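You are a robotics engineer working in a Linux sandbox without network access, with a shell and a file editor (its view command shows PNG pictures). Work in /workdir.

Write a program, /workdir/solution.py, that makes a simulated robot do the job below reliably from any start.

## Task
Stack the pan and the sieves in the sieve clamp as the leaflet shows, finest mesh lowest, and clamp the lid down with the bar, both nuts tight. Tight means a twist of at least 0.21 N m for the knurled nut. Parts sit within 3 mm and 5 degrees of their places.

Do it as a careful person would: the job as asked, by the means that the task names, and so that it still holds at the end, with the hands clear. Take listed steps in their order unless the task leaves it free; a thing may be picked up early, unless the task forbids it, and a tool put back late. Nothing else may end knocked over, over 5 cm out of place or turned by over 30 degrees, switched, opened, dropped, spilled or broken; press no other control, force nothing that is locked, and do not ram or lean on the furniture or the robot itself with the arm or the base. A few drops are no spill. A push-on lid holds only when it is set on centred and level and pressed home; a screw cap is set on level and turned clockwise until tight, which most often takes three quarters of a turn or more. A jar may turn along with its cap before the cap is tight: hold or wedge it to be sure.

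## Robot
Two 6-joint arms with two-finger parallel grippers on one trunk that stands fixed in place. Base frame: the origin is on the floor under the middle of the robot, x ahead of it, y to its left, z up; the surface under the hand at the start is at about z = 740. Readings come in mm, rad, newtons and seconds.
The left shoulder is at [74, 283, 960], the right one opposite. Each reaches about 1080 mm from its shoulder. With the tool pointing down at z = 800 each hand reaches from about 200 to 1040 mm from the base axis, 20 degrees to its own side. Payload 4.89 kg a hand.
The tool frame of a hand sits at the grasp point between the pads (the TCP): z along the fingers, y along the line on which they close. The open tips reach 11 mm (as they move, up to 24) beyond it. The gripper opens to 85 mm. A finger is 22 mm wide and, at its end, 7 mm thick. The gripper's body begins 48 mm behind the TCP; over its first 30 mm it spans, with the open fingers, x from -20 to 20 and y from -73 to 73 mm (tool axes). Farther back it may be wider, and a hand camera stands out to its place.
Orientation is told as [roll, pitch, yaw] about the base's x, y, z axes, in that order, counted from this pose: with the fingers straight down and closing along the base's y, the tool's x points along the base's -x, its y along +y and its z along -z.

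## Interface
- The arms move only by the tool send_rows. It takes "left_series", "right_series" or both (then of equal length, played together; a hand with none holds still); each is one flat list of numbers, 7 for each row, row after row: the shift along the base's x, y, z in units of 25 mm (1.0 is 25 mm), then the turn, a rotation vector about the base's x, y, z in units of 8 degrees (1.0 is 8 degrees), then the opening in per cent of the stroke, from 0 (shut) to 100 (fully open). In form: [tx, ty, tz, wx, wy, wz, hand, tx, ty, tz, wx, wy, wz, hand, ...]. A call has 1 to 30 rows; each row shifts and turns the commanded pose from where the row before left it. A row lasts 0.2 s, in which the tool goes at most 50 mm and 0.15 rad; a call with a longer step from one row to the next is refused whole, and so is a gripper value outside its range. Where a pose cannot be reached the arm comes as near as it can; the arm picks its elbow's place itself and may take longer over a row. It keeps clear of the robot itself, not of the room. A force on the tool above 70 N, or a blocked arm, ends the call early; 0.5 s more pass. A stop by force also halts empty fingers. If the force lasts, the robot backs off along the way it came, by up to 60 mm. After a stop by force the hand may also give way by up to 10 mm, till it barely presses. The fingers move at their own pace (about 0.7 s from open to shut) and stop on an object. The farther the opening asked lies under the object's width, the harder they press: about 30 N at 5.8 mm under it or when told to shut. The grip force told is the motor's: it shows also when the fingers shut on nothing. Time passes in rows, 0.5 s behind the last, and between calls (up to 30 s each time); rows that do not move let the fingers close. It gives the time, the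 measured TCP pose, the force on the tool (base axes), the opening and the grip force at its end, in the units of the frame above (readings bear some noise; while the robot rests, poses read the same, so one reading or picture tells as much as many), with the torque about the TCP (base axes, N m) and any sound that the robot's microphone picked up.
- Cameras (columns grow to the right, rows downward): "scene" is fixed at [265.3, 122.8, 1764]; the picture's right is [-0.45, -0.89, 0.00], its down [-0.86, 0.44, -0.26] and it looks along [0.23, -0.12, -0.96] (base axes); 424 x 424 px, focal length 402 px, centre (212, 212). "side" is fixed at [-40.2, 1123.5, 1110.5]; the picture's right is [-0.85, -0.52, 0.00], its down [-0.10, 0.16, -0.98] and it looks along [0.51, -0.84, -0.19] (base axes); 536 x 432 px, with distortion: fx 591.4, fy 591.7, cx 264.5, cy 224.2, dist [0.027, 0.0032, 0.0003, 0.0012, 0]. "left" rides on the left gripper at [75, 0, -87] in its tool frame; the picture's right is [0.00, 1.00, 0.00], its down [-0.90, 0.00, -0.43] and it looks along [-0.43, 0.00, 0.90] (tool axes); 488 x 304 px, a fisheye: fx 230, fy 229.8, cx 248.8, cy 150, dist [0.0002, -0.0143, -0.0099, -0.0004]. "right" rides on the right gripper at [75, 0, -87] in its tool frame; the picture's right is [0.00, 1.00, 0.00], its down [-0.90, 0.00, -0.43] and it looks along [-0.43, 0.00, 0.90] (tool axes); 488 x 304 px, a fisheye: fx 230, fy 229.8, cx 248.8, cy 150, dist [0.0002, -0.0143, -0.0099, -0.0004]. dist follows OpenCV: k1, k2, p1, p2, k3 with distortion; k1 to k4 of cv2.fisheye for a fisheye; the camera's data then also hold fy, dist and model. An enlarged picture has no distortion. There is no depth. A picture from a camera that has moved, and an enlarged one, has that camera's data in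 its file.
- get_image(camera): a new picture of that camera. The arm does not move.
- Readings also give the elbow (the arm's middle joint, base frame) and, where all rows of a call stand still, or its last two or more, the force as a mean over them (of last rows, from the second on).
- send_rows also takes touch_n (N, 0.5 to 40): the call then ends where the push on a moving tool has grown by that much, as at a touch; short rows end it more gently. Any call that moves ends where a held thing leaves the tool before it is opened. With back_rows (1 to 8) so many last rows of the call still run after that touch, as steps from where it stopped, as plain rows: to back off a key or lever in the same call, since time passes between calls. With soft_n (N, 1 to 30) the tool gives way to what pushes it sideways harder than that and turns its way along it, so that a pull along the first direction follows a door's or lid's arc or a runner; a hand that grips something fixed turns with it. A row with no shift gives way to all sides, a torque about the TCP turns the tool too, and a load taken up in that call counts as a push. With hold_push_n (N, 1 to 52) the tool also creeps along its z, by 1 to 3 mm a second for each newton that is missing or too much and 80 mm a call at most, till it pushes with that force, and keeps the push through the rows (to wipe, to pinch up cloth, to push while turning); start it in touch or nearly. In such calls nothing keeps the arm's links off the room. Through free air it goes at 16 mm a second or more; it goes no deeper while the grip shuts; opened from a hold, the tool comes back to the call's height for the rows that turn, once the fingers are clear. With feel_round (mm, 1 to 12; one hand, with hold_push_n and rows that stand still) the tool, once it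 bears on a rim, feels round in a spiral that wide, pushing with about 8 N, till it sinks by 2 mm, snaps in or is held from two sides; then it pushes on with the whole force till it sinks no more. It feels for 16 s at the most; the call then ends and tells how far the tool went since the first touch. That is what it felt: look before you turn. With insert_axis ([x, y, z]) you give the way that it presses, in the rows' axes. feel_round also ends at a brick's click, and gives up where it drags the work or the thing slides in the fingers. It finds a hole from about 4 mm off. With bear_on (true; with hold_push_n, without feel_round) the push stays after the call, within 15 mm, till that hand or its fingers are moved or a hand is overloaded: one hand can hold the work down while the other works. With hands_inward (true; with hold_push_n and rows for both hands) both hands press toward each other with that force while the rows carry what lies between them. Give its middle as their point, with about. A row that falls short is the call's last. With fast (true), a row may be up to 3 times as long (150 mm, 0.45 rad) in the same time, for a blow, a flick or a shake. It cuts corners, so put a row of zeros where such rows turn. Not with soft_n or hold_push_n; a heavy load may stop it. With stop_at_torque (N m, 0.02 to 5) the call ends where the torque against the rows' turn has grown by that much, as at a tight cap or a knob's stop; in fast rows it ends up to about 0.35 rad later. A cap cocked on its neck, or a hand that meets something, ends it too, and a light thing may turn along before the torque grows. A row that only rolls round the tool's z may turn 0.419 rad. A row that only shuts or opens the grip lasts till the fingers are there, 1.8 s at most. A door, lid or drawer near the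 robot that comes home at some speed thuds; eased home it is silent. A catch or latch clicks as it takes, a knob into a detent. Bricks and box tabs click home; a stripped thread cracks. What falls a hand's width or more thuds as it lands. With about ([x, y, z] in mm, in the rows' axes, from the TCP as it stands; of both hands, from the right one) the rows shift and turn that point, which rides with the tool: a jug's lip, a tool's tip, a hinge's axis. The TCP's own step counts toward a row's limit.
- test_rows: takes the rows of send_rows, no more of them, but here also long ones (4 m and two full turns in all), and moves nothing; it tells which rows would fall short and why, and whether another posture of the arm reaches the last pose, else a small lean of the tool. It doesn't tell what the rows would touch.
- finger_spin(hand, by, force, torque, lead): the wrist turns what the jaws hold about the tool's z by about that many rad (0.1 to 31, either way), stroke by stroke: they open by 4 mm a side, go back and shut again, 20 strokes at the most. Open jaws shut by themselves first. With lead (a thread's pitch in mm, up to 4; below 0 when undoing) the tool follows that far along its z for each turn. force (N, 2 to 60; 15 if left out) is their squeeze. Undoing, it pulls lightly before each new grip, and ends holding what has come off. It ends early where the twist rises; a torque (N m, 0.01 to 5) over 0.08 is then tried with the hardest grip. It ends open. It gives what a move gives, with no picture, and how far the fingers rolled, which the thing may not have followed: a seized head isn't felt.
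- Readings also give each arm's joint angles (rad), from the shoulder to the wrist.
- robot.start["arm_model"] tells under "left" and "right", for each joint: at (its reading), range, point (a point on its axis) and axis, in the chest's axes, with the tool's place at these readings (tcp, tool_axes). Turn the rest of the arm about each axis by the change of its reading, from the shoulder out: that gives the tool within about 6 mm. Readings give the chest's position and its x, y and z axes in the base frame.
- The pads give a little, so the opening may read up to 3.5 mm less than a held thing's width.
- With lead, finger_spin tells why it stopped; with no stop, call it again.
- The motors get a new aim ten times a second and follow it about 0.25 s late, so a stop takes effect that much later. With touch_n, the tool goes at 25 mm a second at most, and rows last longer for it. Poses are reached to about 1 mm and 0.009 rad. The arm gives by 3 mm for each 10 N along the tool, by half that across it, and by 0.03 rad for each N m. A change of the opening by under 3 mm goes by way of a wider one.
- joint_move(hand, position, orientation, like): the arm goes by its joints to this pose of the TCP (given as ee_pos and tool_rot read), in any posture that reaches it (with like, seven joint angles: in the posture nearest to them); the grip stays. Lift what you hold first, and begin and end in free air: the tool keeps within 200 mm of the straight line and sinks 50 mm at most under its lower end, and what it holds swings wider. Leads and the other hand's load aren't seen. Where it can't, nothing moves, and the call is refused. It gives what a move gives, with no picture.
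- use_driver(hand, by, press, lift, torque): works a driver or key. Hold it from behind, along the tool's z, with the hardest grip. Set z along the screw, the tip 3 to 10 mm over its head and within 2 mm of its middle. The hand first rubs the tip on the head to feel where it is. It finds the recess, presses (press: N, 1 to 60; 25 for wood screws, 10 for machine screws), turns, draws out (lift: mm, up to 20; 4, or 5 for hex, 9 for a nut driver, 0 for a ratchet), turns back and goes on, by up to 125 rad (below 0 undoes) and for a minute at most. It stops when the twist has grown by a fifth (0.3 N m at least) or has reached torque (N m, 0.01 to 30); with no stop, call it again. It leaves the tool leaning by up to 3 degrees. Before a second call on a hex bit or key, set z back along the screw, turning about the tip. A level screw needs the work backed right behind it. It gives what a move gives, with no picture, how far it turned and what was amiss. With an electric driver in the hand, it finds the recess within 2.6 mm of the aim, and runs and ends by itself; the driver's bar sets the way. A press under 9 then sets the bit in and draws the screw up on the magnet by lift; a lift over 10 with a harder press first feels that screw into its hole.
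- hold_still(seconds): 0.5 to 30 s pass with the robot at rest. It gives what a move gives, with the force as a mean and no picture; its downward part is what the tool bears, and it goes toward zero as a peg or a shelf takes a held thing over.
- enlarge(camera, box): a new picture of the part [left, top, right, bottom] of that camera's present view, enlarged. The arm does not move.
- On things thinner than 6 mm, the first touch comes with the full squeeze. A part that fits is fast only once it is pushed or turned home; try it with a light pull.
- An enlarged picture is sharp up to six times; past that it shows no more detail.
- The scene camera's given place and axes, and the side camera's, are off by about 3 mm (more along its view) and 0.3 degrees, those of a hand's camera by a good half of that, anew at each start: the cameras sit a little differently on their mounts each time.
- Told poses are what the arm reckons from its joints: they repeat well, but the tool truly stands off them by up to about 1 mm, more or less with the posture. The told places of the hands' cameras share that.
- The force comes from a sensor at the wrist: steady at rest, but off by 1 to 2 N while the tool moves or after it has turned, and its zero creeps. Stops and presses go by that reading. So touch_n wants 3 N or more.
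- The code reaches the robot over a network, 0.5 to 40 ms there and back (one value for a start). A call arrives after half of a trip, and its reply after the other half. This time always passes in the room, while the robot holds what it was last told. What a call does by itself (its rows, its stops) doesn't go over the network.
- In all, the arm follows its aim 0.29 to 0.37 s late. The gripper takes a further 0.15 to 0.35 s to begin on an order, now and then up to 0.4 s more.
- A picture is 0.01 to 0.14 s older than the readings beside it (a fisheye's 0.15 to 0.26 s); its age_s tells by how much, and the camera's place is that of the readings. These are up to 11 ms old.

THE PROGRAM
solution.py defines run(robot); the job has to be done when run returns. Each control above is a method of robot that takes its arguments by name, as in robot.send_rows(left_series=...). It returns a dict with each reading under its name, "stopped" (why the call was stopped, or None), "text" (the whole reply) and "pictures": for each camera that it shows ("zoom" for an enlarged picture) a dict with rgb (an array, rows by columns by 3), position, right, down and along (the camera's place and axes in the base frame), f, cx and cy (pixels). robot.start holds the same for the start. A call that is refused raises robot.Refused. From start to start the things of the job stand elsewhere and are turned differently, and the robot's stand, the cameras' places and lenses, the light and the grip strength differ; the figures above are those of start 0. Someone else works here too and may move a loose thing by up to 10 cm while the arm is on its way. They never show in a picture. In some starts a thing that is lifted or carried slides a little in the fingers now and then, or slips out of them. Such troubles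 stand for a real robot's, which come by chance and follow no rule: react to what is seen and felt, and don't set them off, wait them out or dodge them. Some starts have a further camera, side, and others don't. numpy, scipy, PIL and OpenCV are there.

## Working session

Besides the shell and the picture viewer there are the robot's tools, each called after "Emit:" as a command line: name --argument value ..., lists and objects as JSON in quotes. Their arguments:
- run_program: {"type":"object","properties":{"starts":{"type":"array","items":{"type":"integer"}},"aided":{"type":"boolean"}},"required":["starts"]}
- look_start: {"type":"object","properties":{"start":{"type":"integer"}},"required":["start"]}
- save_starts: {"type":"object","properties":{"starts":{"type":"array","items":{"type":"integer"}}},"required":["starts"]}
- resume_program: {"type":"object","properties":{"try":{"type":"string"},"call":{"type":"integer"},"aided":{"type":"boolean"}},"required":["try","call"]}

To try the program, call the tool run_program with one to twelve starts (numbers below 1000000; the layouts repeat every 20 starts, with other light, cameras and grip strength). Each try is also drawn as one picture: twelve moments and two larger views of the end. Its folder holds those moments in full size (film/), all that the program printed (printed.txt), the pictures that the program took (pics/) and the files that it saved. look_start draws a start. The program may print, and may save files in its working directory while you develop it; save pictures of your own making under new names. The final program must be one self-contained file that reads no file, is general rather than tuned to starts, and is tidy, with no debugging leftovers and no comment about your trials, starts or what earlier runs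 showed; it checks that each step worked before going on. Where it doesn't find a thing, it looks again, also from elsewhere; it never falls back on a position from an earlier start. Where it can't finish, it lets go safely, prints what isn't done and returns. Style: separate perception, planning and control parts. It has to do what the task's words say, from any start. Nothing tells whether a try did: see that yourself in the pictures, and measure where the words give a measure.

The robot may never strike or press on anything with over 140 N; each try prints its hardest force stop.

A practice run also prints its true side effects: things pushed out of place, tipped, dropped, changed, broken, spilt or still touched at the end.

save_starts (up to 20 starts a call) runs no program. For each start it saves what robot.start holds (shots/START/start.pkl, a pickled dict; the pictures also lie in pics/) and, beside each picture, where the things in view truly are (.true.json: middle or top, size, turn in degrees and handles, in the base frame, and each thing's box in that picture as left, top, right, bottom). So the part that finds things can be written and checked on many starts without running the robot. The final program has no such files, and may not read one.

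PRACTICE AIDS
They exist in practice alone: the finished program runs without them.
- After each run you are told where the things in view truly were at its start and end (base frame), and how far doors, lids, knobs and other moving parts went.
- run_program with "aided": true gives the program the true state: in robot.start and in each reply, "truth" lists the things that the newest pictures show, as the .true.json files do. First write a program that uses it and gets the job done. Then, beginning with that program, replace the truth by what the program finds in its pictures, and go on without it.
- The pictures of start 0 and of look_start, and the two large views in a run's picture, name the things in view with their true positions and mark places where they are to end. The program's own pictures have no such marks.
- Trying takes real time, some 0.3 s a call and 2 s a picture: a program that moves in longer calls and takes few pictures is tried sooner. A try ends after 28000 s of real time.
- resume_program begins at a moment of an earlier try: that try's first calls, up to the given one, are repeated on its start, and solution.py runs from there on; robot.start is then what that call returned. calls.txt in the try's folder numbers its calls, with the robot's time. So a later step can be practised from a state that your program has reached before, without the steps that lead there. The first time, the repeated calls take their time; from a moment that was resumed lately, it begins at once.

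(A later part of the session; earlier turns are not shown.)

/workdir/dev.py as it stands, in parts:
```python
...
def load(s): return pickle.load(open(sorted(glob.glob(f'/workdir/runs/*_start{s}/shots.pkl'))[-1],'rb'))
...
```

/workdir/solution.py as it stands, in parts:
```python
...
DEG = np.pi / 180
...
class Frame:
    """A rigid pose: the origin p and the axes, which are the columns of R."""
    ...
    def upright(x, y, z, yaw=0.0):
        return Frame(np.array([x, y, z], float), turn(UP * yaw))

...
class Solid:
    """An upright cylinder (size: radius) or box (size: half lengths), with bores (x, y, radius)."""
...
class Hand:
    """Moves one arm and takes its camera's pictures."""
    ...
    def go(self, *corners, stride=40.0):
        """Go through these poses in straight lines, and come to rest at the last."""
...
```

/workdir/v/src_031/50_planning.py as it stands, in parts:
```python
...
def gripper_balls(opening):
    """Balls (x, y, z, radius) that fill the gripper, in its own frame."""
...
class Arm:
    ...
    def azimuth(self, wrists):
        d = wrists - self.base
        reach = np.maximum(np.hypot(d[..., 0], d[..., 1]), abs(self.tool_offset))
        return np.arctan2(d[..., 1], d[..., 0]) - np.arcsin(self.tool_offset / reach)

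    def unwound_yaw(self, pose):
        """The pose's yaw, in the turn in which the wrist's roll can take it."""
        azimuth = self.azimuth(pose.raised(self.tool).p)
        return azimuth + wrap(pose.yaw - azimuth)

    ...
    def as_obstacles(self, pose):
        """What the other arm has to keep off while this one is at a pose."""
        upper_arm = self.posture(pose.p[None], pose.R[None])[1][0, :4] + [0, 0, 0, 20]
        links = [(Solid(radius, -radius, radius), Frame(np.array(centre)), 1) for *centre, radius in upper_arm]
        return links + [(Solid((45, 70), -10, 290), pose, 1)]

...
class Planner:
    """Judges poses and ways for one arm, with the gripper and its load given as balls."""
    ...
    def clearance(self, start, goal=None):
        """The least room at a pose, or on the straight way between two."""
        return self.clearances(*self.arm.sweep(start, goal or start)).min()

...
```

```bash
cd /workdir; awk '/install lid/{f=1} f' runs/031_start225/printed.txt | grep -v "^    go " | cut -c1-260 | head -90
```

```text
install lid real 484
pick lid real 484
    open 85.0 r [441.4 143.2 850.9] yaw 45 tilt 0.1 F[0.1, 0.1, 0.1] w 85.1 t 350.0  
  fit#59 inspect LID p[492.2 194.5 749.1] d[ 1.   1.5 -1.9] tilt 0.2 yaw 0.0 sup 0.88/147 0.6s
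    open 36 r [441.4 143.2 850.9] yaw 45 tilt 0.1 F[0.1, -0.2, -0.1] w 36.5 t 352.9  
  fit#60 refit<hover LID p[492.2 194.6 749.7] d[0.1 0.2 0.6] tilt 0.5 yaw 0.0 sup 0.01/131 0.2s
lid: the lid is not where it was looked for
back_off real 499
install lid real 500
survey real 500
  fit#61 find_leaflet<survey LEAFLET p[932.5  53.5 742. ] d[ 7.5 61.5  0. ] tilt 60.0 yaw 0.4 sup 0.98/338 1.3s
  known {'clamp': [782.0, -70.0], 'lid': [479.0, 277.0], 'bar': [925.0, -407.0], 'first n': [684.0, -356.0], 'second ': [739.0, -330.0], 'first t': [750.0, 297.0]} missing []
pick lid real 529
    open 85.0 r [478.3 206.9 851.4] yaw 90 tilt 0.2 F[0.8, -0.9, -0.4] w 85.1 t 382.3  
  fit#62 inspect LID p[476.  285.6 749.6] d[-3.   9.  -1.4] tilt 0.2 yaw -0.0 sup 0.89/147 1.6s
    open 36 r [478.2 206.9 851.4] yaw 90 tilt 0.2 F[0.6, -0.8, -0.3] w 36.5 t 385.2  
  fit#63 refit<hover LID p[476.3 285.2 748.8] d[ 0.3 -0.4 -0.8] tilt 1.4 yaw -0.0 sup 0.98/131 0.4s
    feel r [476.6 282.7 821.9] yaw 42 tilt 0.3 F[-0.1, 0.0, 0.0] w 36.5 t 391.0  
lid: the fingers did not get down round the lid
back_off real 548
install lid real 549
pick lid real 549
    open 85.0 r [431.5 231.9 918.4] yaw 50 tilt 0.4 F[-0.2, 0.1, -0.2] w 85.1 t 398.1  
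  fit#64 inspect LID p[476.4 285.8 749.2] d[0.1 0.6 0.5] tilt 0.1 yaw -0.0 sup 0.88/147 1.7s
    open 36 r [431.5 231.9 918.3] yaw 50 tilt 0.4 F[-0.2, -0.1, -0.3] w 36.5 t 401.5  
lid: the right arm fell short
back_off real 561
install lid real 562
pick lid real 562
    open 85.0 r [545.2 275.2 848.6] yaw 170 tilt 0.3 F[1.4, -1.5, -1.2] w 85.1 t 419.1  
  fit#65 inspect LID p[475.6 285.5 748.9] d[-0.8 -0.2 -0.4] tilt 0.1 yaw -0.0 sup 0.90/146 0.6s
    open 36 r [545.2 275.2 848.6] yaw 170 tilt 0.3 F[1.4, -1.6, -1.2] w 36.0 t 421.9  
  fit#66 refit<hover LID p[475.  285.5 749.3] d[-0.5 -0.   0.4] tilt 1.2 yaw -0.0 sup 0.97/129 0.6s
    feel r [479.4 284.4 823. ] yaw -171 tilt 0.2 F[0.1, -0.2, 0.1] w 36.0 t 425.7  
lid: the fingers did not get down round the lid
back_off real 574
install lid real 576
pick lid real 576
    open 85.0 r [543.9 273.7 919.4] yaw 171 tilt 0.5 F[-0.4, 0.1, 0.4] w 84.8 t 433.0  
  fit#67 inspect LID p[475.5 285.5 749.4] d[ 0.5 -0.   0.1] tilt 0.1 yaw -0.0 sup 0.90/148 1.3s
    open 36 r [543.9 273.8 919.5] yaw 171 tilt 0.5 F[-0.4, 0.2, 0.4] w 35.5 t 435.8  
lid: the right arm fell short
back_off real 588
install lid real 589
pick lid real 589
    open 85.0 r [406.8 273.5 849.7] yaw 10 tilt 0.3 F[-2.7, 1.9, 2.3] w 85.1 t 454.4  
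  fit#68 inspect LID p[475.8 285.4 749. ] d[ 0.4 -0.1 -0.4] tilt 1.9 yaw -0.0 sup 0.88/146 2.8s
    open 36 r [406.8 273.5 849.7] yaw 10 tilt 0.3 F[-2.8, 1.5, 2.1] w 36.5 t 457.8  
lid: the right arm fell short
back_off real 600
install lid real 601
pick lid real 601
    open 85.0 r [475.9 215.6 849.7] yaw 90 tilt 0.2 F[-1.0, 0.8, 1.0] w 85.1 t 473.9  
  fit#69 inspect LID p[476.  285.5 749.5] d[0.2 0.1 0.5] tilt 0.1 yaw -0.0 sup 0.86/147 2.4s
    open 36 r [475.9 215.6 849.7] yaw 90 tilt 0.2 F[-0.8, 0.8, 1.0] w 36.5 t 477.2  
lid: the right arm fell short
back_off real 615
install lid real 616
pick lid real 616
    open 85.0 r [475.9 216.  849.4] yaw 90 tilt 0.3 F[-1.0, 0.5, 1.1] w 85.1 t 496.0  
  fit#70 inspect LID p[476.2 285.6 749.5] d[0.2 0.2 0. ] tilt 0.2 yaw -0.0 sup 0.85/147 2.5s
    open 36 r [475.9 216.  849.4] yaw 90 tilt 0.3 F[-1.1, 0.5, 1.0] w 36.0 t 499.2  
lid: the right arm fell short
Not done: the lid is not in the clamp; the bar is not in the clamp; the first nut is not in the clamp; the second nut is not in the clamp; the first nut is not tight; the second nut is not tight
END real 633 cpu 107
                                                                                                                                                                                                                                                                    
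```

```bash
cd /workdir; for r in runs/031_start2*; do echo "== $r"; grep -h "^    twist\|^  gap\|nut: " $r/printed.txt | tail -n +3 | sed 's/    twist //; s/  gap /g/' | tr '\n' ' ' | sed -E 's/\(([0-9.]+), (-?[0-9.]+), (-?[0-9]+), ([0-9.]+)\)/\3/g' | cut -c1-330; grep -h "^    twist" $r/printed.txt | tail -1 | awk '{print $NF}'; done
```

```text
== runs/031_start207
g0.1 0.22 True [69, 69, 69, 22] 0.4 False [68, 68, 68] g-1.7 g0.1 0.22 True [68, 21] 0.4 False [68, 68, 68] g-1.0 g-1.5 0.22 True [9] 0.4 False [68, 68, 68] g-1.2 g-0.2 0.22 True [3] 0.4 False [68, 68, 68] g-1.2 
19.9)]
== runs/031_start219
g-0.1 0.22 True [68, 69, 68, 11] 0.4 False [68, 68, 68] g-0.7 g0.0 0.22 True [25] 0.4 False [68, 68, 68] g-0.2 g-0.7 0.22 True [4] 0.4 False [68, 69, 68] g-1.0 g0.3 0.22 True [9] 0.4 False [69, 68, 69] g-0.2 
20.6)]
== runs/031_start223
g-0.1 0.22 True [68, 69, 64] 0.4 True [33] g-0.3 g-0.6 0.22 True [68, 18] 0.4 True [60] g-0.2 g-0.8 0.22 True [1] 0.4 True [4] g-1.2 g-0.8 0.22 True [1] 0.4 True [15] g-0.1 
31.6)]
== runs/031_start224
g-0.2 0.22 True [69, 68, 62] 0.4 True [13] g-0.8 g-0.8 0.22 True [68, 40] 0.4 True [46] g-0.7 g-0.3 0.22 True [3] 0.4 True [5] g-0.6 g-1.6 0.22 True [1] 0.4 True [32] g-0.9 
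41.8)]
== runs/031_start225
== runs/031_start226
g0.6 0.22 True [69, 69, 48] 0.4 True [39] g-0.4 g0.5 0.22 True [69, 13] 0.4 True [59] g0.1 g-0.2 0.22 True [7] 0.4 True [8] g0.0 g0.0 0.22 True [1] 0.4 True [2] g-0.0 
33.7)]
== runs/031_start227
g-0.1 0.22 True [68, 69, 69, 19] 0.4 True [30] g-0.4 g-0.4 0.22 True [68, 21] 0.4 True [67] g-0.3 g-0.8 0.22 True [1] 0.4 True [0] g-0.4 g-0.8 0.22 True [6] 0.4 True [16] g-1.0 
26.9)]
== runs/031_start228
g-1.0 0.22 True [69, 68, 69, 8] 0.4 True [25] g-1.0 g0.6 0.22 True [69, 40] 0.4 True [54] g-0.2 g-1.2 0.22 True [1] 0.4 True [1] g-1.2 g0.1 0.22 True [1] 0.4 True [0] g-0.3 
38.5)]
== runs/031_start229
g-0.6 0.22 True [69, 69, 50] 0.4 True [33] g-2.0 g-0.6 0.22 True [51] 0.4 True [55] g-0.7 g-1.5 0.22 True [2] 0.4 True [5] g-1.6 g-1.0 0.22 True [7] 0.4 True [30] g-1.2 
44.7)]
== runs/031_start230
g-0.7 g0.1 0.22 True [69, 68, 68, 22] 0.4 True [69, 69, 17] g-0.7 g-0.1 0.22 True [5] 0.4 True [55] g-1.0 g-0.9 0.22 True [2] 0.4 True [3] g-1.0 g-0.2 0.22 True [1] 0.4 True [15] g-0.1 
26.8)]
== runs/031_start231
g-0.3 0.22 True [68, 68, 68, 9] 0.4 False [69, 69, 69] g-0.7 g-0.5 0.22 True [68, 2] 0.4 True [47] g-0.8 g-0.9 0.22 True [0] 0.4 False [68, 68, 68] g-0.7 g-1.4 0.22 True [16] 0.4 True [25] g-0.6 
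21.6)]
== runs/031_start232
g-0.3 0.22 True [68, 69, 68, 10] 0.4 True [64] g-0.1 g-0.2 0.22 True [62] 0.4 True [68, 23] g-0.4 g-0.2 0.22 True [1] 0.4 True [4] g-0.5 g-0.4 0.22 True [23] 0.4 True [24] g-0.1 
29.4)]
```

```bash
cd /workdir; awk '/fit#62/{f=1} f' runs/031_start225/printed.txt | cut -c1-230 | head -48; sed -n 135,330p src/50_planning.py
```

```text
  fit#62 inspect LID p[476.  285.6 749.6] d[-3.   9.  -1.4] tilt 0.2 yaw -0.0 sup 0.89/147 1.6s
    open 36 r [478.2 206.9 851.4] yaw 90 tilt 0.2 F[0.6, -0.8, -0.3] w 36.5 t 385.2  
    go 3 r [476.5 282.5 824. ] yaw 42 tilt 0.3 F[0.0, -0.4, 0.3] w 36.5 t 389.0   err [ 0.5 -3.1  1.4]
  fit#63 refit<hover LID p[476.3 285.2 748.8] d[ 0.3 -0.4 -0.8] tilt 1.4 yaw -0.0 sup 0.98/131 0.4s
    go 1 r [476.6 282.7 821.7] yaw 42 tilt 0.3 F[0.1, 0.0, 0.4] w 36.5 t 390.1   err [ 0.3 -2.5  9.9]
    feel r [476.6 282.7 821.9] yaw 42 tilt 0.3 F[-0.1, 0.0, 0.0] w 36.5 t 391.0  
lid: the fingers did not get down round the lid
back_off real 548
    go 1 r [476.6 282.9 847.4] yaw 42 tilt 0.3 F[-0.3, 0.1, -0.4] w 36.5 t 393.0   err [0.  0.2 0.5]
install lid real 549
pick lid real 549
    go 3 r [431.5 231.9 918.3] yaw 50 tilt 0.3 F[-0.4, 0.2, 0.0] w 36.5 t 396.7   err [ 0.2  0.4 -0.5]
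    open 85.0 r [431.5 231.9 918.4] yaw 50 tilt 0.4 F[-0.2, 0.1, -0.2] w 85.1 t 398.1  
  fit#64 inspect LID p[476.4 285.8 749.2] d[0.1 0.6 0.5] tilt 0.1 yaw -0.0 sup 0.88/147 1.7s
    open 36 r [431.5 231.9 918.3] yaw 50 tilt 0.4 F[-0.2, -0.1, -0.3] w 36.5 t 401.5  
    go 3 r [473.1 281.9 828.3] yaw -6 tilt 0.3 F[-1.8, 0.9, 1.3] w 36.5 t 404.5   err [-3.3 -3.9  6.1]
    go 3 r [473.2 281.9 828.5] yaw -6 tilt 0.3 F[-1.5, 1.3, 1.2] w 36.5 t 405.8   err [-3.2 -3.9  6.3]
    go 3 r [473.2 281.9 828.5] yaw -6 tilt 0.3 F[-1.7, 1.2, 1.4] w 36.5 t 407.2   err [-3.2 -3.9  6.3]
lid: the right arm fell short
back_off real 561
    go 1 r [473.5 282.1 853.1] yaw -6 tilt 0.3 F[-1.7, 1.1, 0.6] w 36.5 t 409.2   err [ 0.3  0.2 -0.4]
install lid real 562
pick lid real 562
    go 3 r [545.2 275.2 848.6] yaw 170 tilt 0.3 F[1.3, -1.7, -1.3] w 36.5 t 417.7   err [-0.2  1.1 -0.6]
    open 85.0 r [545.2 275.2 848.6] yaw 170 tilt 0.3 F[1.4, -1.5, -1.2] w 85.1 t 419.1  
  fit#65 inspect LID p[475.6 285.5 748.9] d[-0.8 -0.2 -0.4] tilt 0.1 yaw -0.0 sup 0.90/146 0.6s
    open 36 r [545.2 275.2 848.6] yaw 170 tilt 0.3 F[1.4, -1.6, -1.2] w 36.0 t 421.9  
    go 3 r [479.1 284.5 823.1] yaw -171 tilt 0.3 F[1.7, -1.6, -1.5] w 36.0 t 423.7   err [ 3.5 -1.   1.2]
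  fit#66 refit<hover LID p[475.  285.5 749.3] d[-0.5 -0.   0.4] tilt 1.2 yaw -0.0 sup 0.97/129 0.6s
    go 1 r [479.4 284.4 823. ] yaw -171 tilt 0.2 F[1.8, -1.5, -1.5] w 36.0 t 424.8   err [ 4.4 -1.1 10.7]
    feel r [479.4 284.4 823. ] yaw -171 tilt 0.2 F[0.1, -0.2, 0.1] w 36.0 t 425.7  
lid: the fingers did not get down round the lid
back_off real 574
    go 1 r [479.5 284.4 848.1] yaw -171 tilt 0.2 F[0.0, 0.2, -0.2] w 36.0 t 427.8   err [0.1 0.  0.1]
install lid real 576
pick lid real 576
    go 3 r [543.9 273.7 919.3] yaw 171 tilt 0.5 F[-0.4, 0.1, 0.5] w 36.0 t 431.3   err [-0.2 -0.2 -0. ]
    open 85.0 r [543.9 273.7 919.4] yaw 171 tilt 0.5 F[-0.4, 0.1, 0.4] w 84.8 t 433.0  
  fit#67 inspect LID p[475.5 285.5 749.4] d[ 0.5 -0.   0.1] tilt 0.1 yaw -0.0 sup 0.90/148 1.3s
    open 36 r [543.9 273.8 919.5] yaw 171 tilt 0.5 F[-0.4, 0.2, 0.4] w 35.5 t 435.8  
    go 3 r [478.2 284.8 824.5] yaw -25 tilt 0.4 F[-3.9, 3.2, 3.0] w 35.5 t 444.0   err [ 2.7 -0.7  2.1]
    go 3 r [478.2 284.8 824.5] yaw -25 tilt 0.4 F[-3.8, 3.2, 3.1] w 35.5 t 445.4   err [ 2.7 -0.7  2.1]
    go 3 r [478.2 284.8 824.4] yaw -25 tilt 0.4 F[-3.8, 2.8, 3.1] w 35.5 t 446.7   err [ 2.7 -0.7  2. ]
lid: the right arm fell short
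back_off real 588
    go 1 r [478.  284.7 849.1] yaw -25 tilt 0.4 F[-3.9, 2.6, 2.6] w 35.5 t 448.8   err [-0.2 -0.1 -0.3]
install lid real 589
pick lid real 589

class Arm:
    """The kinematics of one arm, with its elbow up."""
    STRETCH_MARGIN, FOLD_LIMIT, ROLL_LIMIT = 8.0, 2.75, 2.95

    def __init__(self, model, chest):
        base, shoulder, _, elbow, first, second, _ = chest.to_world(model["point"])
        to_tcp, across = chest.to_world(model["tcp"]) - second, chest.R @ model["axis"][1]
        self.base = base
        self.shoulder_offset, self.forearm_offset, self.tool_offset = ([shoulder, first, second] - base) @ across
        self.upper = np.linalg.norm(np.cross(elbow - shoulder, across))
        self.fore = np.linalg.norm(np.cross(first - elbow, across))
        self.wrist = abs(to_tcp @ chest.R @ model["axis"][5])
        self.tool = np.sqrt(to_tcp @ to_tcp - self.wrist ** 2)
        self.neighbour = []     # the other arm at rest, as obstacles

    def azimuth(self, wrists):
        d = wrists - self.base
        reach = np.maximum(np.hypot(d[..., 0], d[..., 1]), abs(self.tool_offset))
        return np.arctan2(d[..., 1], d[..., 0]) - np.arcsin(self.tool_offset / reach)

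    def unwound_yaw(self, pose):
        """The pose's yaw, in the turn in which the wrist's roll can take it."""
        azimuth = self.azimuth(pose.raised(self.tool).p)
        return azimuth + wrap(pose.yaw - azimuth)

    def posture(self, p, R):
        """For each of many poses, whether it can be reached, and balls that fill the arm from the shoulder on."""
        wrist = p + self.tool * R[:, :, 2]
        azimuth = self.azimuth(wrist)
        radial = np.stack([np.cos(azimuth), np.sin(azimuth), 0 * azimuth], 1)
        across = np.cross(UP, radial)
        outward = unit(np.cross(across, R[:, :, 2]))
        second = wrist - self.wrist * outward
        first = second + (self.forearm_offset - self.tool_offset) * across
        out, up = ((first - self.base) * radial).sum(1), first[:, 2] - self.base[2]
        span = np.hypot(out, up)
        fold = np.arccos(np.clip((span ** 2 - self.upper ** 2 - self.fore ** 2) / (2 * self.upper * self.fore), -1, 1))
        lift = np.arctan2(up, out) + np.arctan2(self.fore * np.sin(fold), self.upper + self.fore * np.cos(fold))
        link = self.upper * (np.cos(lift)[:, None] * radial + np.sin(lift)[:, None] * UP)
        elbow = self.base + link + self.forearm_offset * across
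        roll = np.arctan2((R[:, :, 1] * outward).sum(1), (R[:, :, 0] * outward).sum(1))
        reachable = ((span < self.upper + self.fore - self.STRETCH_MARGIN) & (fold < self.FOLD_LIMIT)
                     & (np.abs(roll) < self.ROLL_LIMIT) & (out > 40))
        outboard = -np.sign(self.tool_offset) * across
        balls = [(self.base + self.shoulder_offset * across + link * share, 65) for share in (0, 0.33, 0.67, 1)]
        balls += [(elbow + (first - elbow) * share, 45) for share in np.linspace(0.15, 0.9, 6)]
        balls += [(elbow + 5 * outboard, 62), (first + 10 * outboard, 45), ((first + second) / 2, 45),
                  (second - 15 * outward, 48), (second + 45 * outward, 45), (wrist + 12 * R[:, :, 2], 48)]
        return reachable, np.stack([np.column_stack([c, np.full(len(p), r)]) for c, r in balls], 1)

    def as_obstacles(self, pose):
        """What the other arm has to keep off while this one is at a pose."""
        upper_arm = self.posture(pose.p[None], pose.R[None])[1][0, :4] + [0, 0, 0, 20]
        links = [(Solid(radius, -radius, radius), Frame(np.array(centre)), 1) for *centre, radius in upper_arm]
        return links + [(Solid((45, 70), -10, 290), pose, 1)]

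    def sweep(self, start, goal, stride=15.0, swing=0.15):
        """Positions and orientations along the way from one pose to another, both included."""
        a, b = (np.array([*pose.p, *lean_to(pose.axis)[:2], self.unwound_yaw(pose)]) for pose in (start, goal))
        count = int(max(np.linalg.norm((b - a)[:3]) / stride, np.linalg.norm((b - a)[3:]) / swing)) + 2
        way = np.linspace(a, b, count)
        return way[:, :3], turn(way[:, 3:] * [1, 1, 0]) @ turn(way[:, 3:] * UP)


class Planner:
    """Judges poses and ways for one arm, with the gripper and its load given as balls."""
    AMPLE, OUT_OF_REACH, SHOULDER_RADIUS = 30.0, -1e4, 92.0

    def __init__(self, arm, body, obstacles):
        self.arm, self.body, self.obstacles = arm, body, obstacles + arm.neighbour

    def clearances(self, p, R):
        """The room round the arm at each pose, up to what is ample; far below zero out of reach."""
        reachable, arm = self.arm.posture(p, R)
        if not reachable.all():
            return np.where(reachable, 0.0, self.OUT_OF_REACH)
        hand = p[:, None] + self.body[:, :3] @ R.transpose(0, 2, 1)
        room = np.full(len(p), self.AMPLE)
        for joint in (self.arm.base, arm[:, :1, :3]):
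            gaps = np.linalg.norm(hand - joint, axis=2) - self.body[:, 3] - self.SHOULDER_RADIUS
            room = np.minimum(room, gaps.min(1))
        centres = np.concatenate([hand, arm[..., :3]], 1)
        radii = np.concatenate([self.body[:, 3], arm[0, :, 3]])
        middles = centres.mean(0)
        extents = np.linalg.norm(centres - middles, axis=2).max(0) + radii
        for solid, frame, weight in self.obstacles:
            near = (solid.distance(frame.to_local(middles)) - extents) * weight < self.AMPLE
            if near.any():
                gaps = solid.distance(frame.to_local(centres[:, near])) - radii[near]
                room = np.minimum(room, weight * gaps.min(1))
        return room

    def clearance(self, start, goal=None):
        """The least room at a pose, or on the straight way between two."""
        return self.clearances(*self.arm.sweep(start, goal or start)).min()

    def detours(self, pose, asides):
        """Poses over this one, and nearer to or farther from the arm's base, by which it may be left or reached."""
        inward = unit((self.arm.base - pose.p) * [1, 1, 0])
        heights = [pose.p[2]] + [z for z in TABLE_Z + np.array([120, 180, 235, 275, 320]) if z > pose.p[2] + 15]
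        poses = [pose.shifted(UP * (z - pose.p[2]) + inward * pull + np.cross(UP, inward) * aside)
                 for z, pull, aside in itertools.product(heights, (0, 40, 90, 220, -140), asides)]
        return poses + [via.levelled() for via in poses if pose.tilt > 0.1]

    def route(self, start, goal):
        """The corners of a short and roomy way from start to goal, or None."""
        return self.route_by(start, goal, (0,)) or self.route_by(start, goal, (0, -150, -70, 70, 150))

    def route_by(self, start, goal, asides):
        rooms = [self.clearance(start), self.clearance(goal)]
        least = min([5.0] + [room for room in rooms if room > self.OUT_OF_REACH]) - 1
        if rooms[1] < 0:
            return None

        def cost(a, b):
            p, R = self.arm.sweep(a, b)
            room = self.clearances(p[1:], R[1:])
            if room.min() < least:
                return np.inf
            return np.linalg.norm(b.p - a.p) + 0.5 * ((self.AMPLE - room) ** 2).sum()

        exits = [(cost(start, via) if i else 0, via) for i, via in enumerate(self.detours(start, asides))]
        entries = [(cost(via, goal) if i else 0, via) for i, via in enumerate(self.detours(goal, asides))]
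        pairs = [(out + into, np.linalg.norm(b.p - a.p), a, b) for out, a in exits for into, b in entries]
        best, corners = np.inf, None
        for ends, distance, a, b in sorted(pairs, key=lambda pair: pair[0] + pair[1]):
            if ends + distance >= best:
                break
            total = ends + cost(a, b)
            if total < best:
                best, corners = total, [a, b, goal]
        return corners


APPROACH = 45.0         # the height of the straight way in to a grasp or down to the table
DRAG_OVERLAP = 10.0     # by which the fingers are narrower than a part that they press on
STEEPEST_GRASP, STEEPEST_RELEASE = 49 * DEG, 56 * DEG


def approach_to(pose):
    """The pose from which the hand goes straight along its fingers to this one."""
    return pose.raised(APPROACH / pose.axis[2])


def grasp_holds(kind, lean=0.0, depth=None):
    """The frames that a thing may have in the hand, the hand leaning about the pads' line."""
    depth, aside = (depth or kind.grip_depths[0]) - 6 * abs(np.sin(lean)), -5.6 * np.sin(lean)
    if np.cos(lean) < 0:    # it lies on its top, and only a corner of each pad gets down beside it
        depth, aside = 4.2, 10.6 * np.sin(lean)
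    grasp = Frame(-UP * depth, turn([0, lean, 0])) @ Frame.upright(aside, 0, tip_reach(kind.width))
    yaws = (0, np.pi) if kind.period else np.arange(36) * 10 * DEG
    return [grasp.inverse().spun(yaw) for yaw in yaws]


def entry_over(bench, name, pose):
    """The pose over a placing pose at which the part clears the rods."""
    gap = 35 if name in NUTS else 14
    return pose.shifted(UP * (ROD_HEIGHT + gap + KINDS[name].height - SEATS[name].p[2]))


def best_placing(bench, arm, name, hold):
    """(clearance, pose) of the hand that puts a part, held like this, on its seat; None if it can't."""
    kind = KINDS[name]
    if hold.tilt > (kind.tilt_noise if name in NUTS else 16 * DEG):
        return None
    body = np.vstack([gripper_balls(kind.width), gripper_balls(kind.opening)])
    obstacles = bench.obstacles(but=[name, "clamp"])
    if kind is SIEVE_KIND:
        obstacles += [(solid, bench.frames["clamp"], 1) for solid in RODS]
    planner = Planner(arm, body, obstacles)
    options = []
    for yaw in (0, np.pi) if kind in (SIEVE_KIND, BAR_KIND) else np.arange(8) * np.pi / 4:
        pose = bench.seat(name).spun(yaw) @ hold.inverse()
        room = planner.clearance(entry_over(bench, name, pose), pose)
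        twist = abs(arm.unwound_yaw(pose) - arm.azimuth(pose.p))
        if room > 6:
            options.append((room - twist, pose))
    return max(options, key=lambda option: option[0], default=None)


def best_grasp(bench, arm, name, avoid=()):
    """(merit, hold) of the arm's best grasp of a loose part, or None.

    A grasp from which the part can go straight to its seat is worth more than any other.
    A toppled part is taken aslant, so that it can be set down a quarter turn nearer to upright.
    Grasps within 25 degrees of the poses to avoid are passed over.
    """
    kind, frame = KINDS[name], bench.frames[name]
    planner = Planner(arm, closing_balls(kind), bench.obstacles(but=[name]))
    leans = np.array([0, 10, 20, 30]) * DEG
    if frame.tilt > TOPPLED_TILT:
        leans = frame.tilt + np.array([-45, -30, 30]) * DEG
    for lean in leans:
        options = []
        for hold, shallow in ((hold, depth != kind.grip_depths[0]) for depth in kind.grip_depths
```

View /workdir/runs/031_start225/film.png

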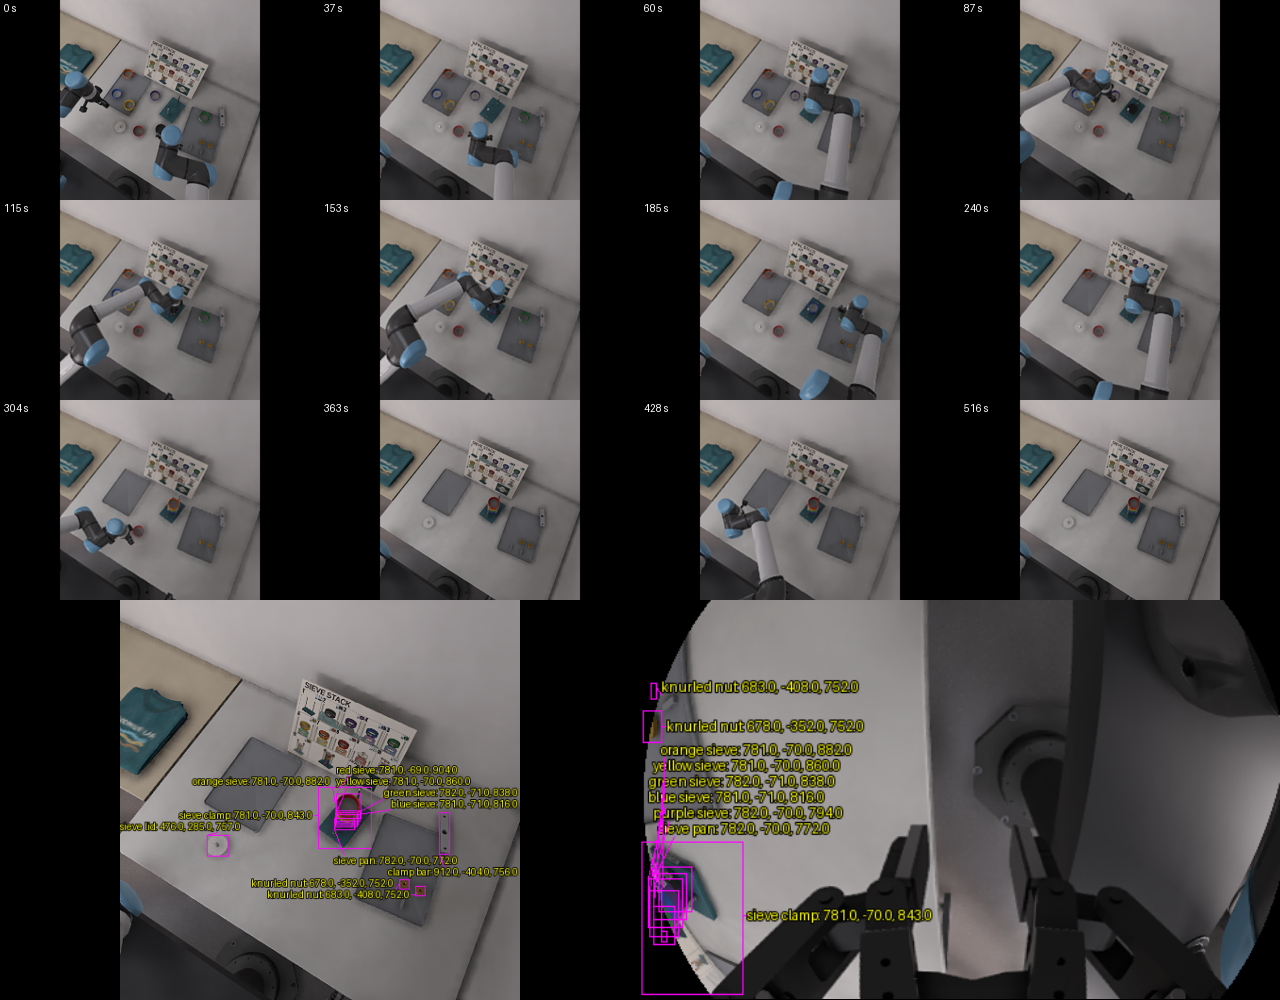

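```bash
cd /workdir; sed -n 330,415p src/50_planning.py; cat > ex/t3.py <<'EOF'

import pickle
def run(robot):
    hands=[Hand(robot,s) for s in ('left','right')]
    for hand,other in zip(hands,hands[::-1]): hand.arm.neighbour=other.arm.as_obstacles(other.rest)
    obs=[(Solid((1000,1000),-40,0,x=1300),Frame.upright(0,0,950),1)][:0]+[(Solid((168, 600), 0, 800), Frame.upright(0, 0, 0), 2)]
    for h in hands:
        h.go(Frame.upright(*h.rest.p[:2],1030,h.rest.yaw),h.rest)
    out=[]; first=True
    for h in hands:
        pl=Planner(h.arm,gripper_balls(40),obs); sg=1 if h.side=='left' else -1
        for x in range(280,960,60):
            for y in range(-480,560,60):
                for z in (765,960):
                    az=h.arm.azimuth(np.array([x,y,z+0.]))
                    goal=Frame.upright(x,y,z,az)
                    c=pl.clearance(goal)
                    if c<0: continue
                    if sg*y>200 and z>800 and x>450: continue
                    a=Frame.upright(480,sg*250,980,h.arm.azimuth(np.array([480,sg*250,980.]))); b=Frame.upright(x,y,max(z,900),az)
                    P=[h.pose,a,b,goal]; rows=[]
                    for s,g in zip(P,P[1:]):
                        rows+=[*((g.p-s.p)/25),0,0,(h.arm.unwound_yaw(g)-h.arm.unwound_yaw(s))/(8*DEG),50]
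                    r=robot.test_rows(**{h.side+'_series':[float(v) for v in rows]})
                    if first: print({k:v for k,v in r.items() if k not in robot.start}); first=False
                    out.append((h.side,x,y,z,c,r['text']))
    pickle.dump(out,open('reach.pkl','wb')); print(len(out))
EOF
cat src/*.py ex/t3.py > solution.py
```

```text
        for hold, shallow in ((hold, depth != kind.grip_depths[0]) for depth in kind.grip_depths
                              for way in {lean, -lean} for hold in grasp_holds(kind, way, depth)):
            pose = frame @ hold.inverse()
            if pose.tilt > STEEPEST_GRASP or any(abs(wrap(pose.yaw - other.yaw, np.pi)) < 25 * DEG for other in avoid):
                continue
            room = planner.clearance(approach_to(pose), pose)
            if room > 0.5 and planner.clearance(pose, pose.shifted(UP * APPROACH)) > 0:
                twist = abs(arm.unwound_yaw(pose) - arm.azimuth(pose.p))
                hides_labels = kind is SIEVE_KIND and abs(wrap(hold.yaw, np.pi)) < 25 * DEG
                merit = 3 * min(room, 12) - twist - 20 * hides_labels - 15 * shallow + bench.whim()
                placing = best_placing(bench, arm, name, hold) if room > 1.5 else None
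                options.append((merit + (50 + min(placing[0], 20) if placing else 0), hold))
        if options:
            merit, hold = max(options, key=lambda option: option[0])
            return merit - 100 * lean, hold
    return None


def best_drag(bench, arm, name, arms):
    """(pose, shift) by which the fingertips, pressed on a part, slide it to where it can be grasped."""
    kind, frame = KINDS[name], bench.frames[name]
    obstacles, opening = bench.obstacles(but=[name]), kind.width - DRAG_OVERLAP
    planner = Planner(arm, gripper_balls(opening), obstacles)
    top = frame.raised(max(solid.z1 for solid in kind.shape.solids) + tip_reach(opening))
    poses = [top.spun(hold.yaw).levelled() for hold in grasp_holds(kind)]
    flanks = load_balls(kind, frame.raised(3))[:, :3]

    def gap(shift):
        return min(weight * solid.distance(place.to_local(flanks + shift)).min() for solid, place, weight in obstacles)

    trial, least = copy.copy(bench), min(gap(0) - 0.5, 3)
    for distance in (20, 35, 55, 80):
        options = []
        for shift in ring(distance, 0, 16):
            if all(gap(share * shift) > least for share in np.linspace(0, 1, distance // 3)):
                trial.frames = {**bench.frames, name: frame.shifted(shift)}
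                grasps = [grasp[0] for other in arms if (grasp := best_grasp(trial, other, name))]
                room, pose = max(((min(planner.clearance(pose.raised(APPROACH), pose),
                                       planner.clearance(pose, pose.shifted(shift))), pose) for pose in poses),
                                 key=lambda option: option[0])
                if max(grasps, default=0) > 20 and room > 1:
                    options.append((max(grasps), pose, shift))
        if options:
            return max(options, key=lambda option: option[0])[1:]
    return None


def viewpoint(bench, arm, point):
    """A roomy pose from which the hand's camera looks obliquely at this point, or None."""
    planner = Planner(arm, gripper_balls(FULL_OPENING), bench.obstacles())
    options = []
    for height, back, twist in itertools.product((100, 170, 240), (70, 130), np.arange(-3, 4) * 0.7):
        yaw = arm.azimuth(point) + twist
        pose = Frame.upright(*(point + UP * height - back * heading(yaw)), yaw)
        eye = pose.to_world(CAMERA_PLACE)
        hidden = sum(shape.hides(frame.to_local(point + ring(40, 0, 12)), frame.to_local(eye), 0).mean()
                     for shape, frame in bench.blockers(but=None))
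        room = planner.clearance(pose)
        if room > 8 and back < height + 20:
            options.append((room - 0.1 * (height + back) - 2 * abs(twist) - 100 * hidden + bench.whim(), pose))
    return max(options, key=lambda option: option[0], default=(0, None))[1]


def resting_pose(bench, arm, name, hold, arms):
    """The pose in which the hand sets a held part on the bare table, as near to upright as it can."""
    kind, obstacles = KINDS[name], bench.obstacles(but=[name])
    planner = Planner(arm, gripper_balls(kind.opening), obstacles)
    takers = [Planner(other, gripper_balls(FULL_OPENING), obstacles) for other in arms]
    handy = bench.frames["clamp"].p - [180, 0, 0] if "clamp" in bench.frames else bench.table.p
    spots = sorted(bench.free_spots(kind), key=lambda spot: np.linalg.norm(spot - handy) + 5 * bench.whim())
    rests = [(tilt, height) for tilt, height in kind.rests
             if abs(hold.tilt - tilt) < STEEPEST_RELEASE and abs(wrap(tilt, np.pi / 2)) < DEG]   # not on a slant
    for (tilt, height), spot in itertools.product(rests, spots):
        if all(taker.clearance(Frame.upright(*(spot + UP * 120))) > 20 for taker in takers):
            for twist in (0, 0.8, -0.8, 1.6, -1.6):
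                R = turn(UP * (arm.azimuth(spot) + twist)) @ turn(unit(lean_to(hold.axis)) * (tilt - hold.tilt))
                pose = Frame(spot + UP * height - R @ hold.p, R)
                if min(planner.clearance(end, pose) for end in (pose.shifted(UP * APPROACH), approach_to(pose))) > 3:
                    return pose
    return None
```

Emit:
run_program --starts '[225]' --aided true

```text
start 225: the program ran to its end; ended at 27 s after 471 calls; force stops 0; side effects: none; picture: runs/032_start225/film.png
truly, at the start (base frame, mm): sieve clamp middle [781.0, -70.0, 843.0], turned -9.0 degrees; sieve pan middle [614.0, -67.0, 754.0], turned -62.0 degrees; purple sieve middle [816.0, 97.0, 754.0], turned 156.0 degrees; blue sieve middle [686.0, 356.0, 758.0], turned 171.0 degrees; green sieve middle [841.0, -295.0, 758.0], turned -134.0 degrees; yellow sieve middle [656.0, 222.0, 758.0], turned 16.0 degrees; orange sieve middle [873.0, 375.0, 758.0], turned -52.0 degrees; red sieve middle [529.0, 63.0, 754.0], turned 47.0 degrees; sieve lid middle [492.0, 194.0, 757.0], turned 10.0 degrees; clamp bar middle [912.0, -404.0, 756.0], turned -160.0 degrees; knurled nut middle [678.0, -352.0, 752.0], turned 123.0 degrees; knurled nut middle [683.0, -408.0, 752.0], turned -8.0 degrees; sieve tray middle [746.0, 306.0, 745.0], turned -90.0 degrees; sieve clamp tray middle [731.0, -324.0, 746.0], turned -83.0 degrees
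truly, at the end (base frame, mm): sieve clamp middle [781.0, -70.0, 843.0], turned -9.0 degrees; sieve pan middle [614.0, -67.0, 754.0], turned -62.0 degrees; purple sieve middle [816.0, 97.0, 754.0], turned 156.0 degrees; blue sieve middle [686.0, 356.0, 758.0], turned 171.0 degrees; green sieve middle [841.0, -295.0, 758.0], turned -134.0 degrees; yellow sieve middle [656.0, 222.0, 758.0], turned 16.0 degrees; orange sieve middle [873.0, 375.0, 758.0], turned -52.0 degrees; red sieve middle [529.0, 63.0, 754.0], turned 47.0 degrees; sieve lid middle [492.0, 194.0, 757.0], turned 10.0 degrees; clamp bar middle [912.0, -404.0, 756.0], turned -160.0 degrees; knurled nut middle [678.0, -352.0, 752.0], turned 123.0 degrees; knurled nut middle [683.0, -408.0, 752.0], turned -8.0 degrees
{'every row is in reach': ''}
469
```

```bash
cd /workdir; cat > ex/a1.py <<'EOF'
import pickle,collections,re,sys
out=pickle.load(open(sys.argv[1],'rb'))
C=collections.Counter(re.sub(r'[-\d.]+','#',o[5])[:260] for o in out)
for k,v in C.most_common(): print(v,repr(k))
for side in('left','right'):
  for z in (765,960):
    print(side,z)
    for x in range(940,270,-60):
        print(x,' '.join({None:' . '}.get(None) if not (m:=[o for o in out if o[:4]==(side,x,y,z)]) else ('%2d '%m[0][4] if 'every row' in m[0][5] else '%2dX'%m[0][4]) for y in range(540,-490,-60)))
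for o in out:
    if 'every row' not in o[5]: print(o[:5],o[5][:330])
EOF
python3 ex/a1.py runs/032_start225/reach.pkl | cut -c1-400 | head -100
```

```text
458 'every row is in reach'
4 'right hand would fall short: row #, # (row #: the arm would meet the other arm; short by # mm and # rad; no clear posture reaches the last pose from here; it does with the tool turned by [#, #, #] rad about the base axes)'
3 'right hand would fall short: row #, # (row #: the arm would meet the other arm; short by # mm and # rad; another posture of the arm reaches the last pose)'
2 'right hand would fall short: row # (row #: the arm would meet the other arm; short by # mm and # rad; no clear posture reaches the last pose from here; it does with the tool turned by [#, #, #] rad about the base axes)'
1 'left hand would fall short: row # (row #: joint # at its end (# is at the shoulder); short by # mm and # rad; another posture of the arm reaches the last pose)'
1 'right hand would fall short: row # (row #: joint # at its end (# is at the shoulder); short by # mm and # rad; another posture of the arm reaches the last pose)'
left 765
940 30  30  30  30  30  30  30X  .   .   .   .   .   .   .   .   .   .   . 
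880 30  30  30  30  30  30  30  30  30   .   .   .   .   .   .   .   .   . 
820 30  30  30  30  30  30  30  30  30  30  30   .   .   .   .   .   .   . 
760 30  30  30  30  30  30  30  30  30  30  30  30   .   .   .   .   .   . 
700 30  30  30  30  30  30  30  30  30  30  30  30  30   .   .   .   .   . 
640 30  30  30  30  30  30  30  30  30  30  30  30  30  30   .   .   .   . 
580 30  30  30  30  30  30  30  30  30  30  30  30  30  30  30   .   .   . 
520 30  30  30  30  30  30  30  30  30  30  30  30  30  30  30  30   .   . 
460 30  30  30  30  30  30  30  30  30  30  30  30  30  30  27  24   .   . 
400 30  30  30  30  30  30  30  30  30  30  30  30  30  19   .   .   .   . 
340 30   .   .   .  30  30  30  30  30  30  30  30  16   .   .   .   .   . 
280  .   .   .   .   .   .  30  30  30  30  30  30  13   .   .   .   .   . 
left 960
940  .   .   .   .   .   .   .   .   .   .   .   .   .   .   .   .   .   . 
880  .   .   .   .   .   .  30  30   .   .   .   .   .   .   .   .   .   . 
820  .   .   .   .   .   .  30  30  30  30   .   .   .   .   .   .   .   . 
760  .   .   .   .   .   .  30  30  30  30  30   .   .   .   .   .   .   . 
700  .   .   .   .   .   .  30  30  30  30  30  30  30   .   .   .   .   . 
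640  .   .   .   .   .   .  30  30  30  30  30  30  30  30   .   .   .   . 
580  .   .   .   .   .   .  30  30  30  30  30  30  30  30   .   .   .   . 
520  .   .   .   .   .   .  30  30  30  30  30  30  30  30  30   .   .   . 
460  .   .   .   .   .   .  30  30  30  30  30  30  30  30  28  25   .   . 
400 30  30  30  30  30  30  30  30  30  30  30  30  24  16   .   .   .   . 
340 30  30  30  30  30  30  30  30  30  30  30  30   9   .   .   .   .   . 
280 30  29  22  29  30  30  30  30  30  30  30  30   6   .   .   .   .   . 
right 765
940  .   .   .   .   .   .   .   .   .   .   .   .  30X 30  30  30  30  30 
880  .   .   .   .   .   .   .   .   .   .  30  30  30  30  30  30  30  30 
820  .   .   .   .   .   .   .   .  30  30  30  30  30  30  30  30  30  30 
760  .   .   .   .   .   .   .  30  30  30  30  30  30  30  30  30  30  30 
700  .   .   .   .   .   .  30  30  30  30  30  30  30  30  30  30  30  30 
640  .   .   .   .   .  30  30  30  30  30  30  30  30  30  30  30  30  30 
580  .   .   .   .  30  30  30  30  30  30  30  30  30  30  30  30  30  30 
520  .   .   .  30X 30  30  30  30  30  30  30  30  30  30  30  30  30  30 
460  .   .   .  20X 30X 30  30  30  30  30  30  30  30  30  30  30  30  30 
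400  .   .  22X  .  14X 30  30  30  30  30  30  30  30  30  30  30  30  30 
340  .   .   .   .   2X 26  30  30  30  30  30  30  30  30  30   .   .   . 
280  .   .   .   .   .   6X 30  30  30  30  30  30  30   .   .   .   .   . 
right 960
940  .   .   .   .   .   .   .   .   .   .   .   .   .   .   .   .   .   . 
880  .   .   .   .   .   .   .   .   .   .   .  30  30   .   .   .   .   . 
820  .   .   .   .   .   .   .   .   .  30  30  30  30   .   .   .   .   . 
760  .   .   .   .   .   .   .   .  30  30  30  30  30   .   .   .   .   . 
700  .   .   .   .   .   .  30  30  30  30  30  30  30   .   .   .   .   . 
640  .   .   .   .   .  30  30  30  30  30  30  30  30   .   .   .   .   . 
580  .   .   .   .   .  30  30  30  30  30  30  30  30   .   .   .   .   . 
520  .   .   .   .  30  30  30  30  30  30  30  30  30   .   .   .   .   . 
460  .   .   .  16X 30  30  30  30  30  30  30  30  30   .   .   .   .   . 
400  .   .   .   2X 30  30  30  30  30  30  30  30  30  30  30  30  30  30 
340  .   .   .   .   7  30  30  30  30  30  30  30  30  30  30  30  30  30 
280  .   .   .   .   .   .   5  30  30  30  30  30  30  30  30  29  22  25 
('left', 940, 180, 765, np.float64(30.0)) left hand would fall short: row 2 (row 2: joint 3 at its end (1 is at the shoulder); short by 5.0 mm and 0.0 rad; another posture of the arm reaches the last pose)
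('right', 280, 240, 765, np.float64(6.893867270841241)) right hand would fall short: row 2, 3 (row 2: the arm would meet the other arm; short by 20.0 mm and 0.035 rad; another posture of the arm reaches the last pose)
('right', 340, 300, 765, np.float64(2.27034180349267)) right hand would fall short: row 3 (row 3: the arm would meet the other arm; short by 75.0 mm and 0.0 rad; no clear posture reaches the last pose from here; it does with the tool turned by [0.506, 0.122, 0.0] rad about the base axes)
('right', 400, 300, 765, np.float64(14.875409481588889)) right hand would fall short: row 3 (row 3: the arm would meet the other arm; short by 124.0 mm and 0.0 rad; no clear posture reaches the last pose from here; it does with the tool turned by [0.297, 0.436, 0.0] rad about the base axes)
('right', 400, 360, 960, np.float64(2.464121206494326)) right hand would fall short: row 2, 3 (row 2: the arm would meet the other arm; short by 47.0 mm and 0.07 rad; no clear posture reaches the last pose from here; it does with the tool turned by [0.262, 0.052, 0.0] rad about the base axes)
('right', 400, 420, 765, np.float64(22.926664262754684)) right hand would fall short: row 2, 3 (row 2: the arm would meet the other arm; short by 120.0 mm and 0.175 rad; another posture of the arm reaches the last pose)
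('right', 460, 300, 765, np.float64(30.0)) right hand would fall short: row 2, 3 (row 2: the arm would meet the other arm; short by 10.0 mm and 0.017 rad; no clear posture reaches the last pose from here; it does with the tool turned by [-0.035, 0.262, 0.0] rad about the base axes)
('right', 460, 360, 765, np.float64(20.595845070643904)) right hand would fall short: row 2, 3 (row 2: the arm would meet the other arm; short by 70.0 mm and 0.105 rad; no clear posture reaches the last pose from here; it does with the tool turned by [0.314, 0.419, 0.0] rad about the base axes)
('right', 460, 360, 960, np.float64(16.39777000396529)) right hand would fall short: row 2, 3 (row 2: the arm would meet the other arm; short by 62.0 mm and 0.087 rad; no clear posture reaches the last pose from here; it does with the tool turned by [0.524, 0.087, 0.0] rad about the base axes)
('right', 520, 360, 765, np.float64(30.0)) right hand would fall short: row 2, 3 (row 2: the arm would meet the other arm; short by 59.0 mm and 0.087 rad; another posture of the arm reaches the last pose)
('right', 940, -180, 765, np.float64(30.0)) right hand would fall short: row 2 (row 2: joint 3 at its end (1 is at the shoulder); short by 5.0 mm and 0.0 rad; another posture of the arm reaches the last pose)
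```

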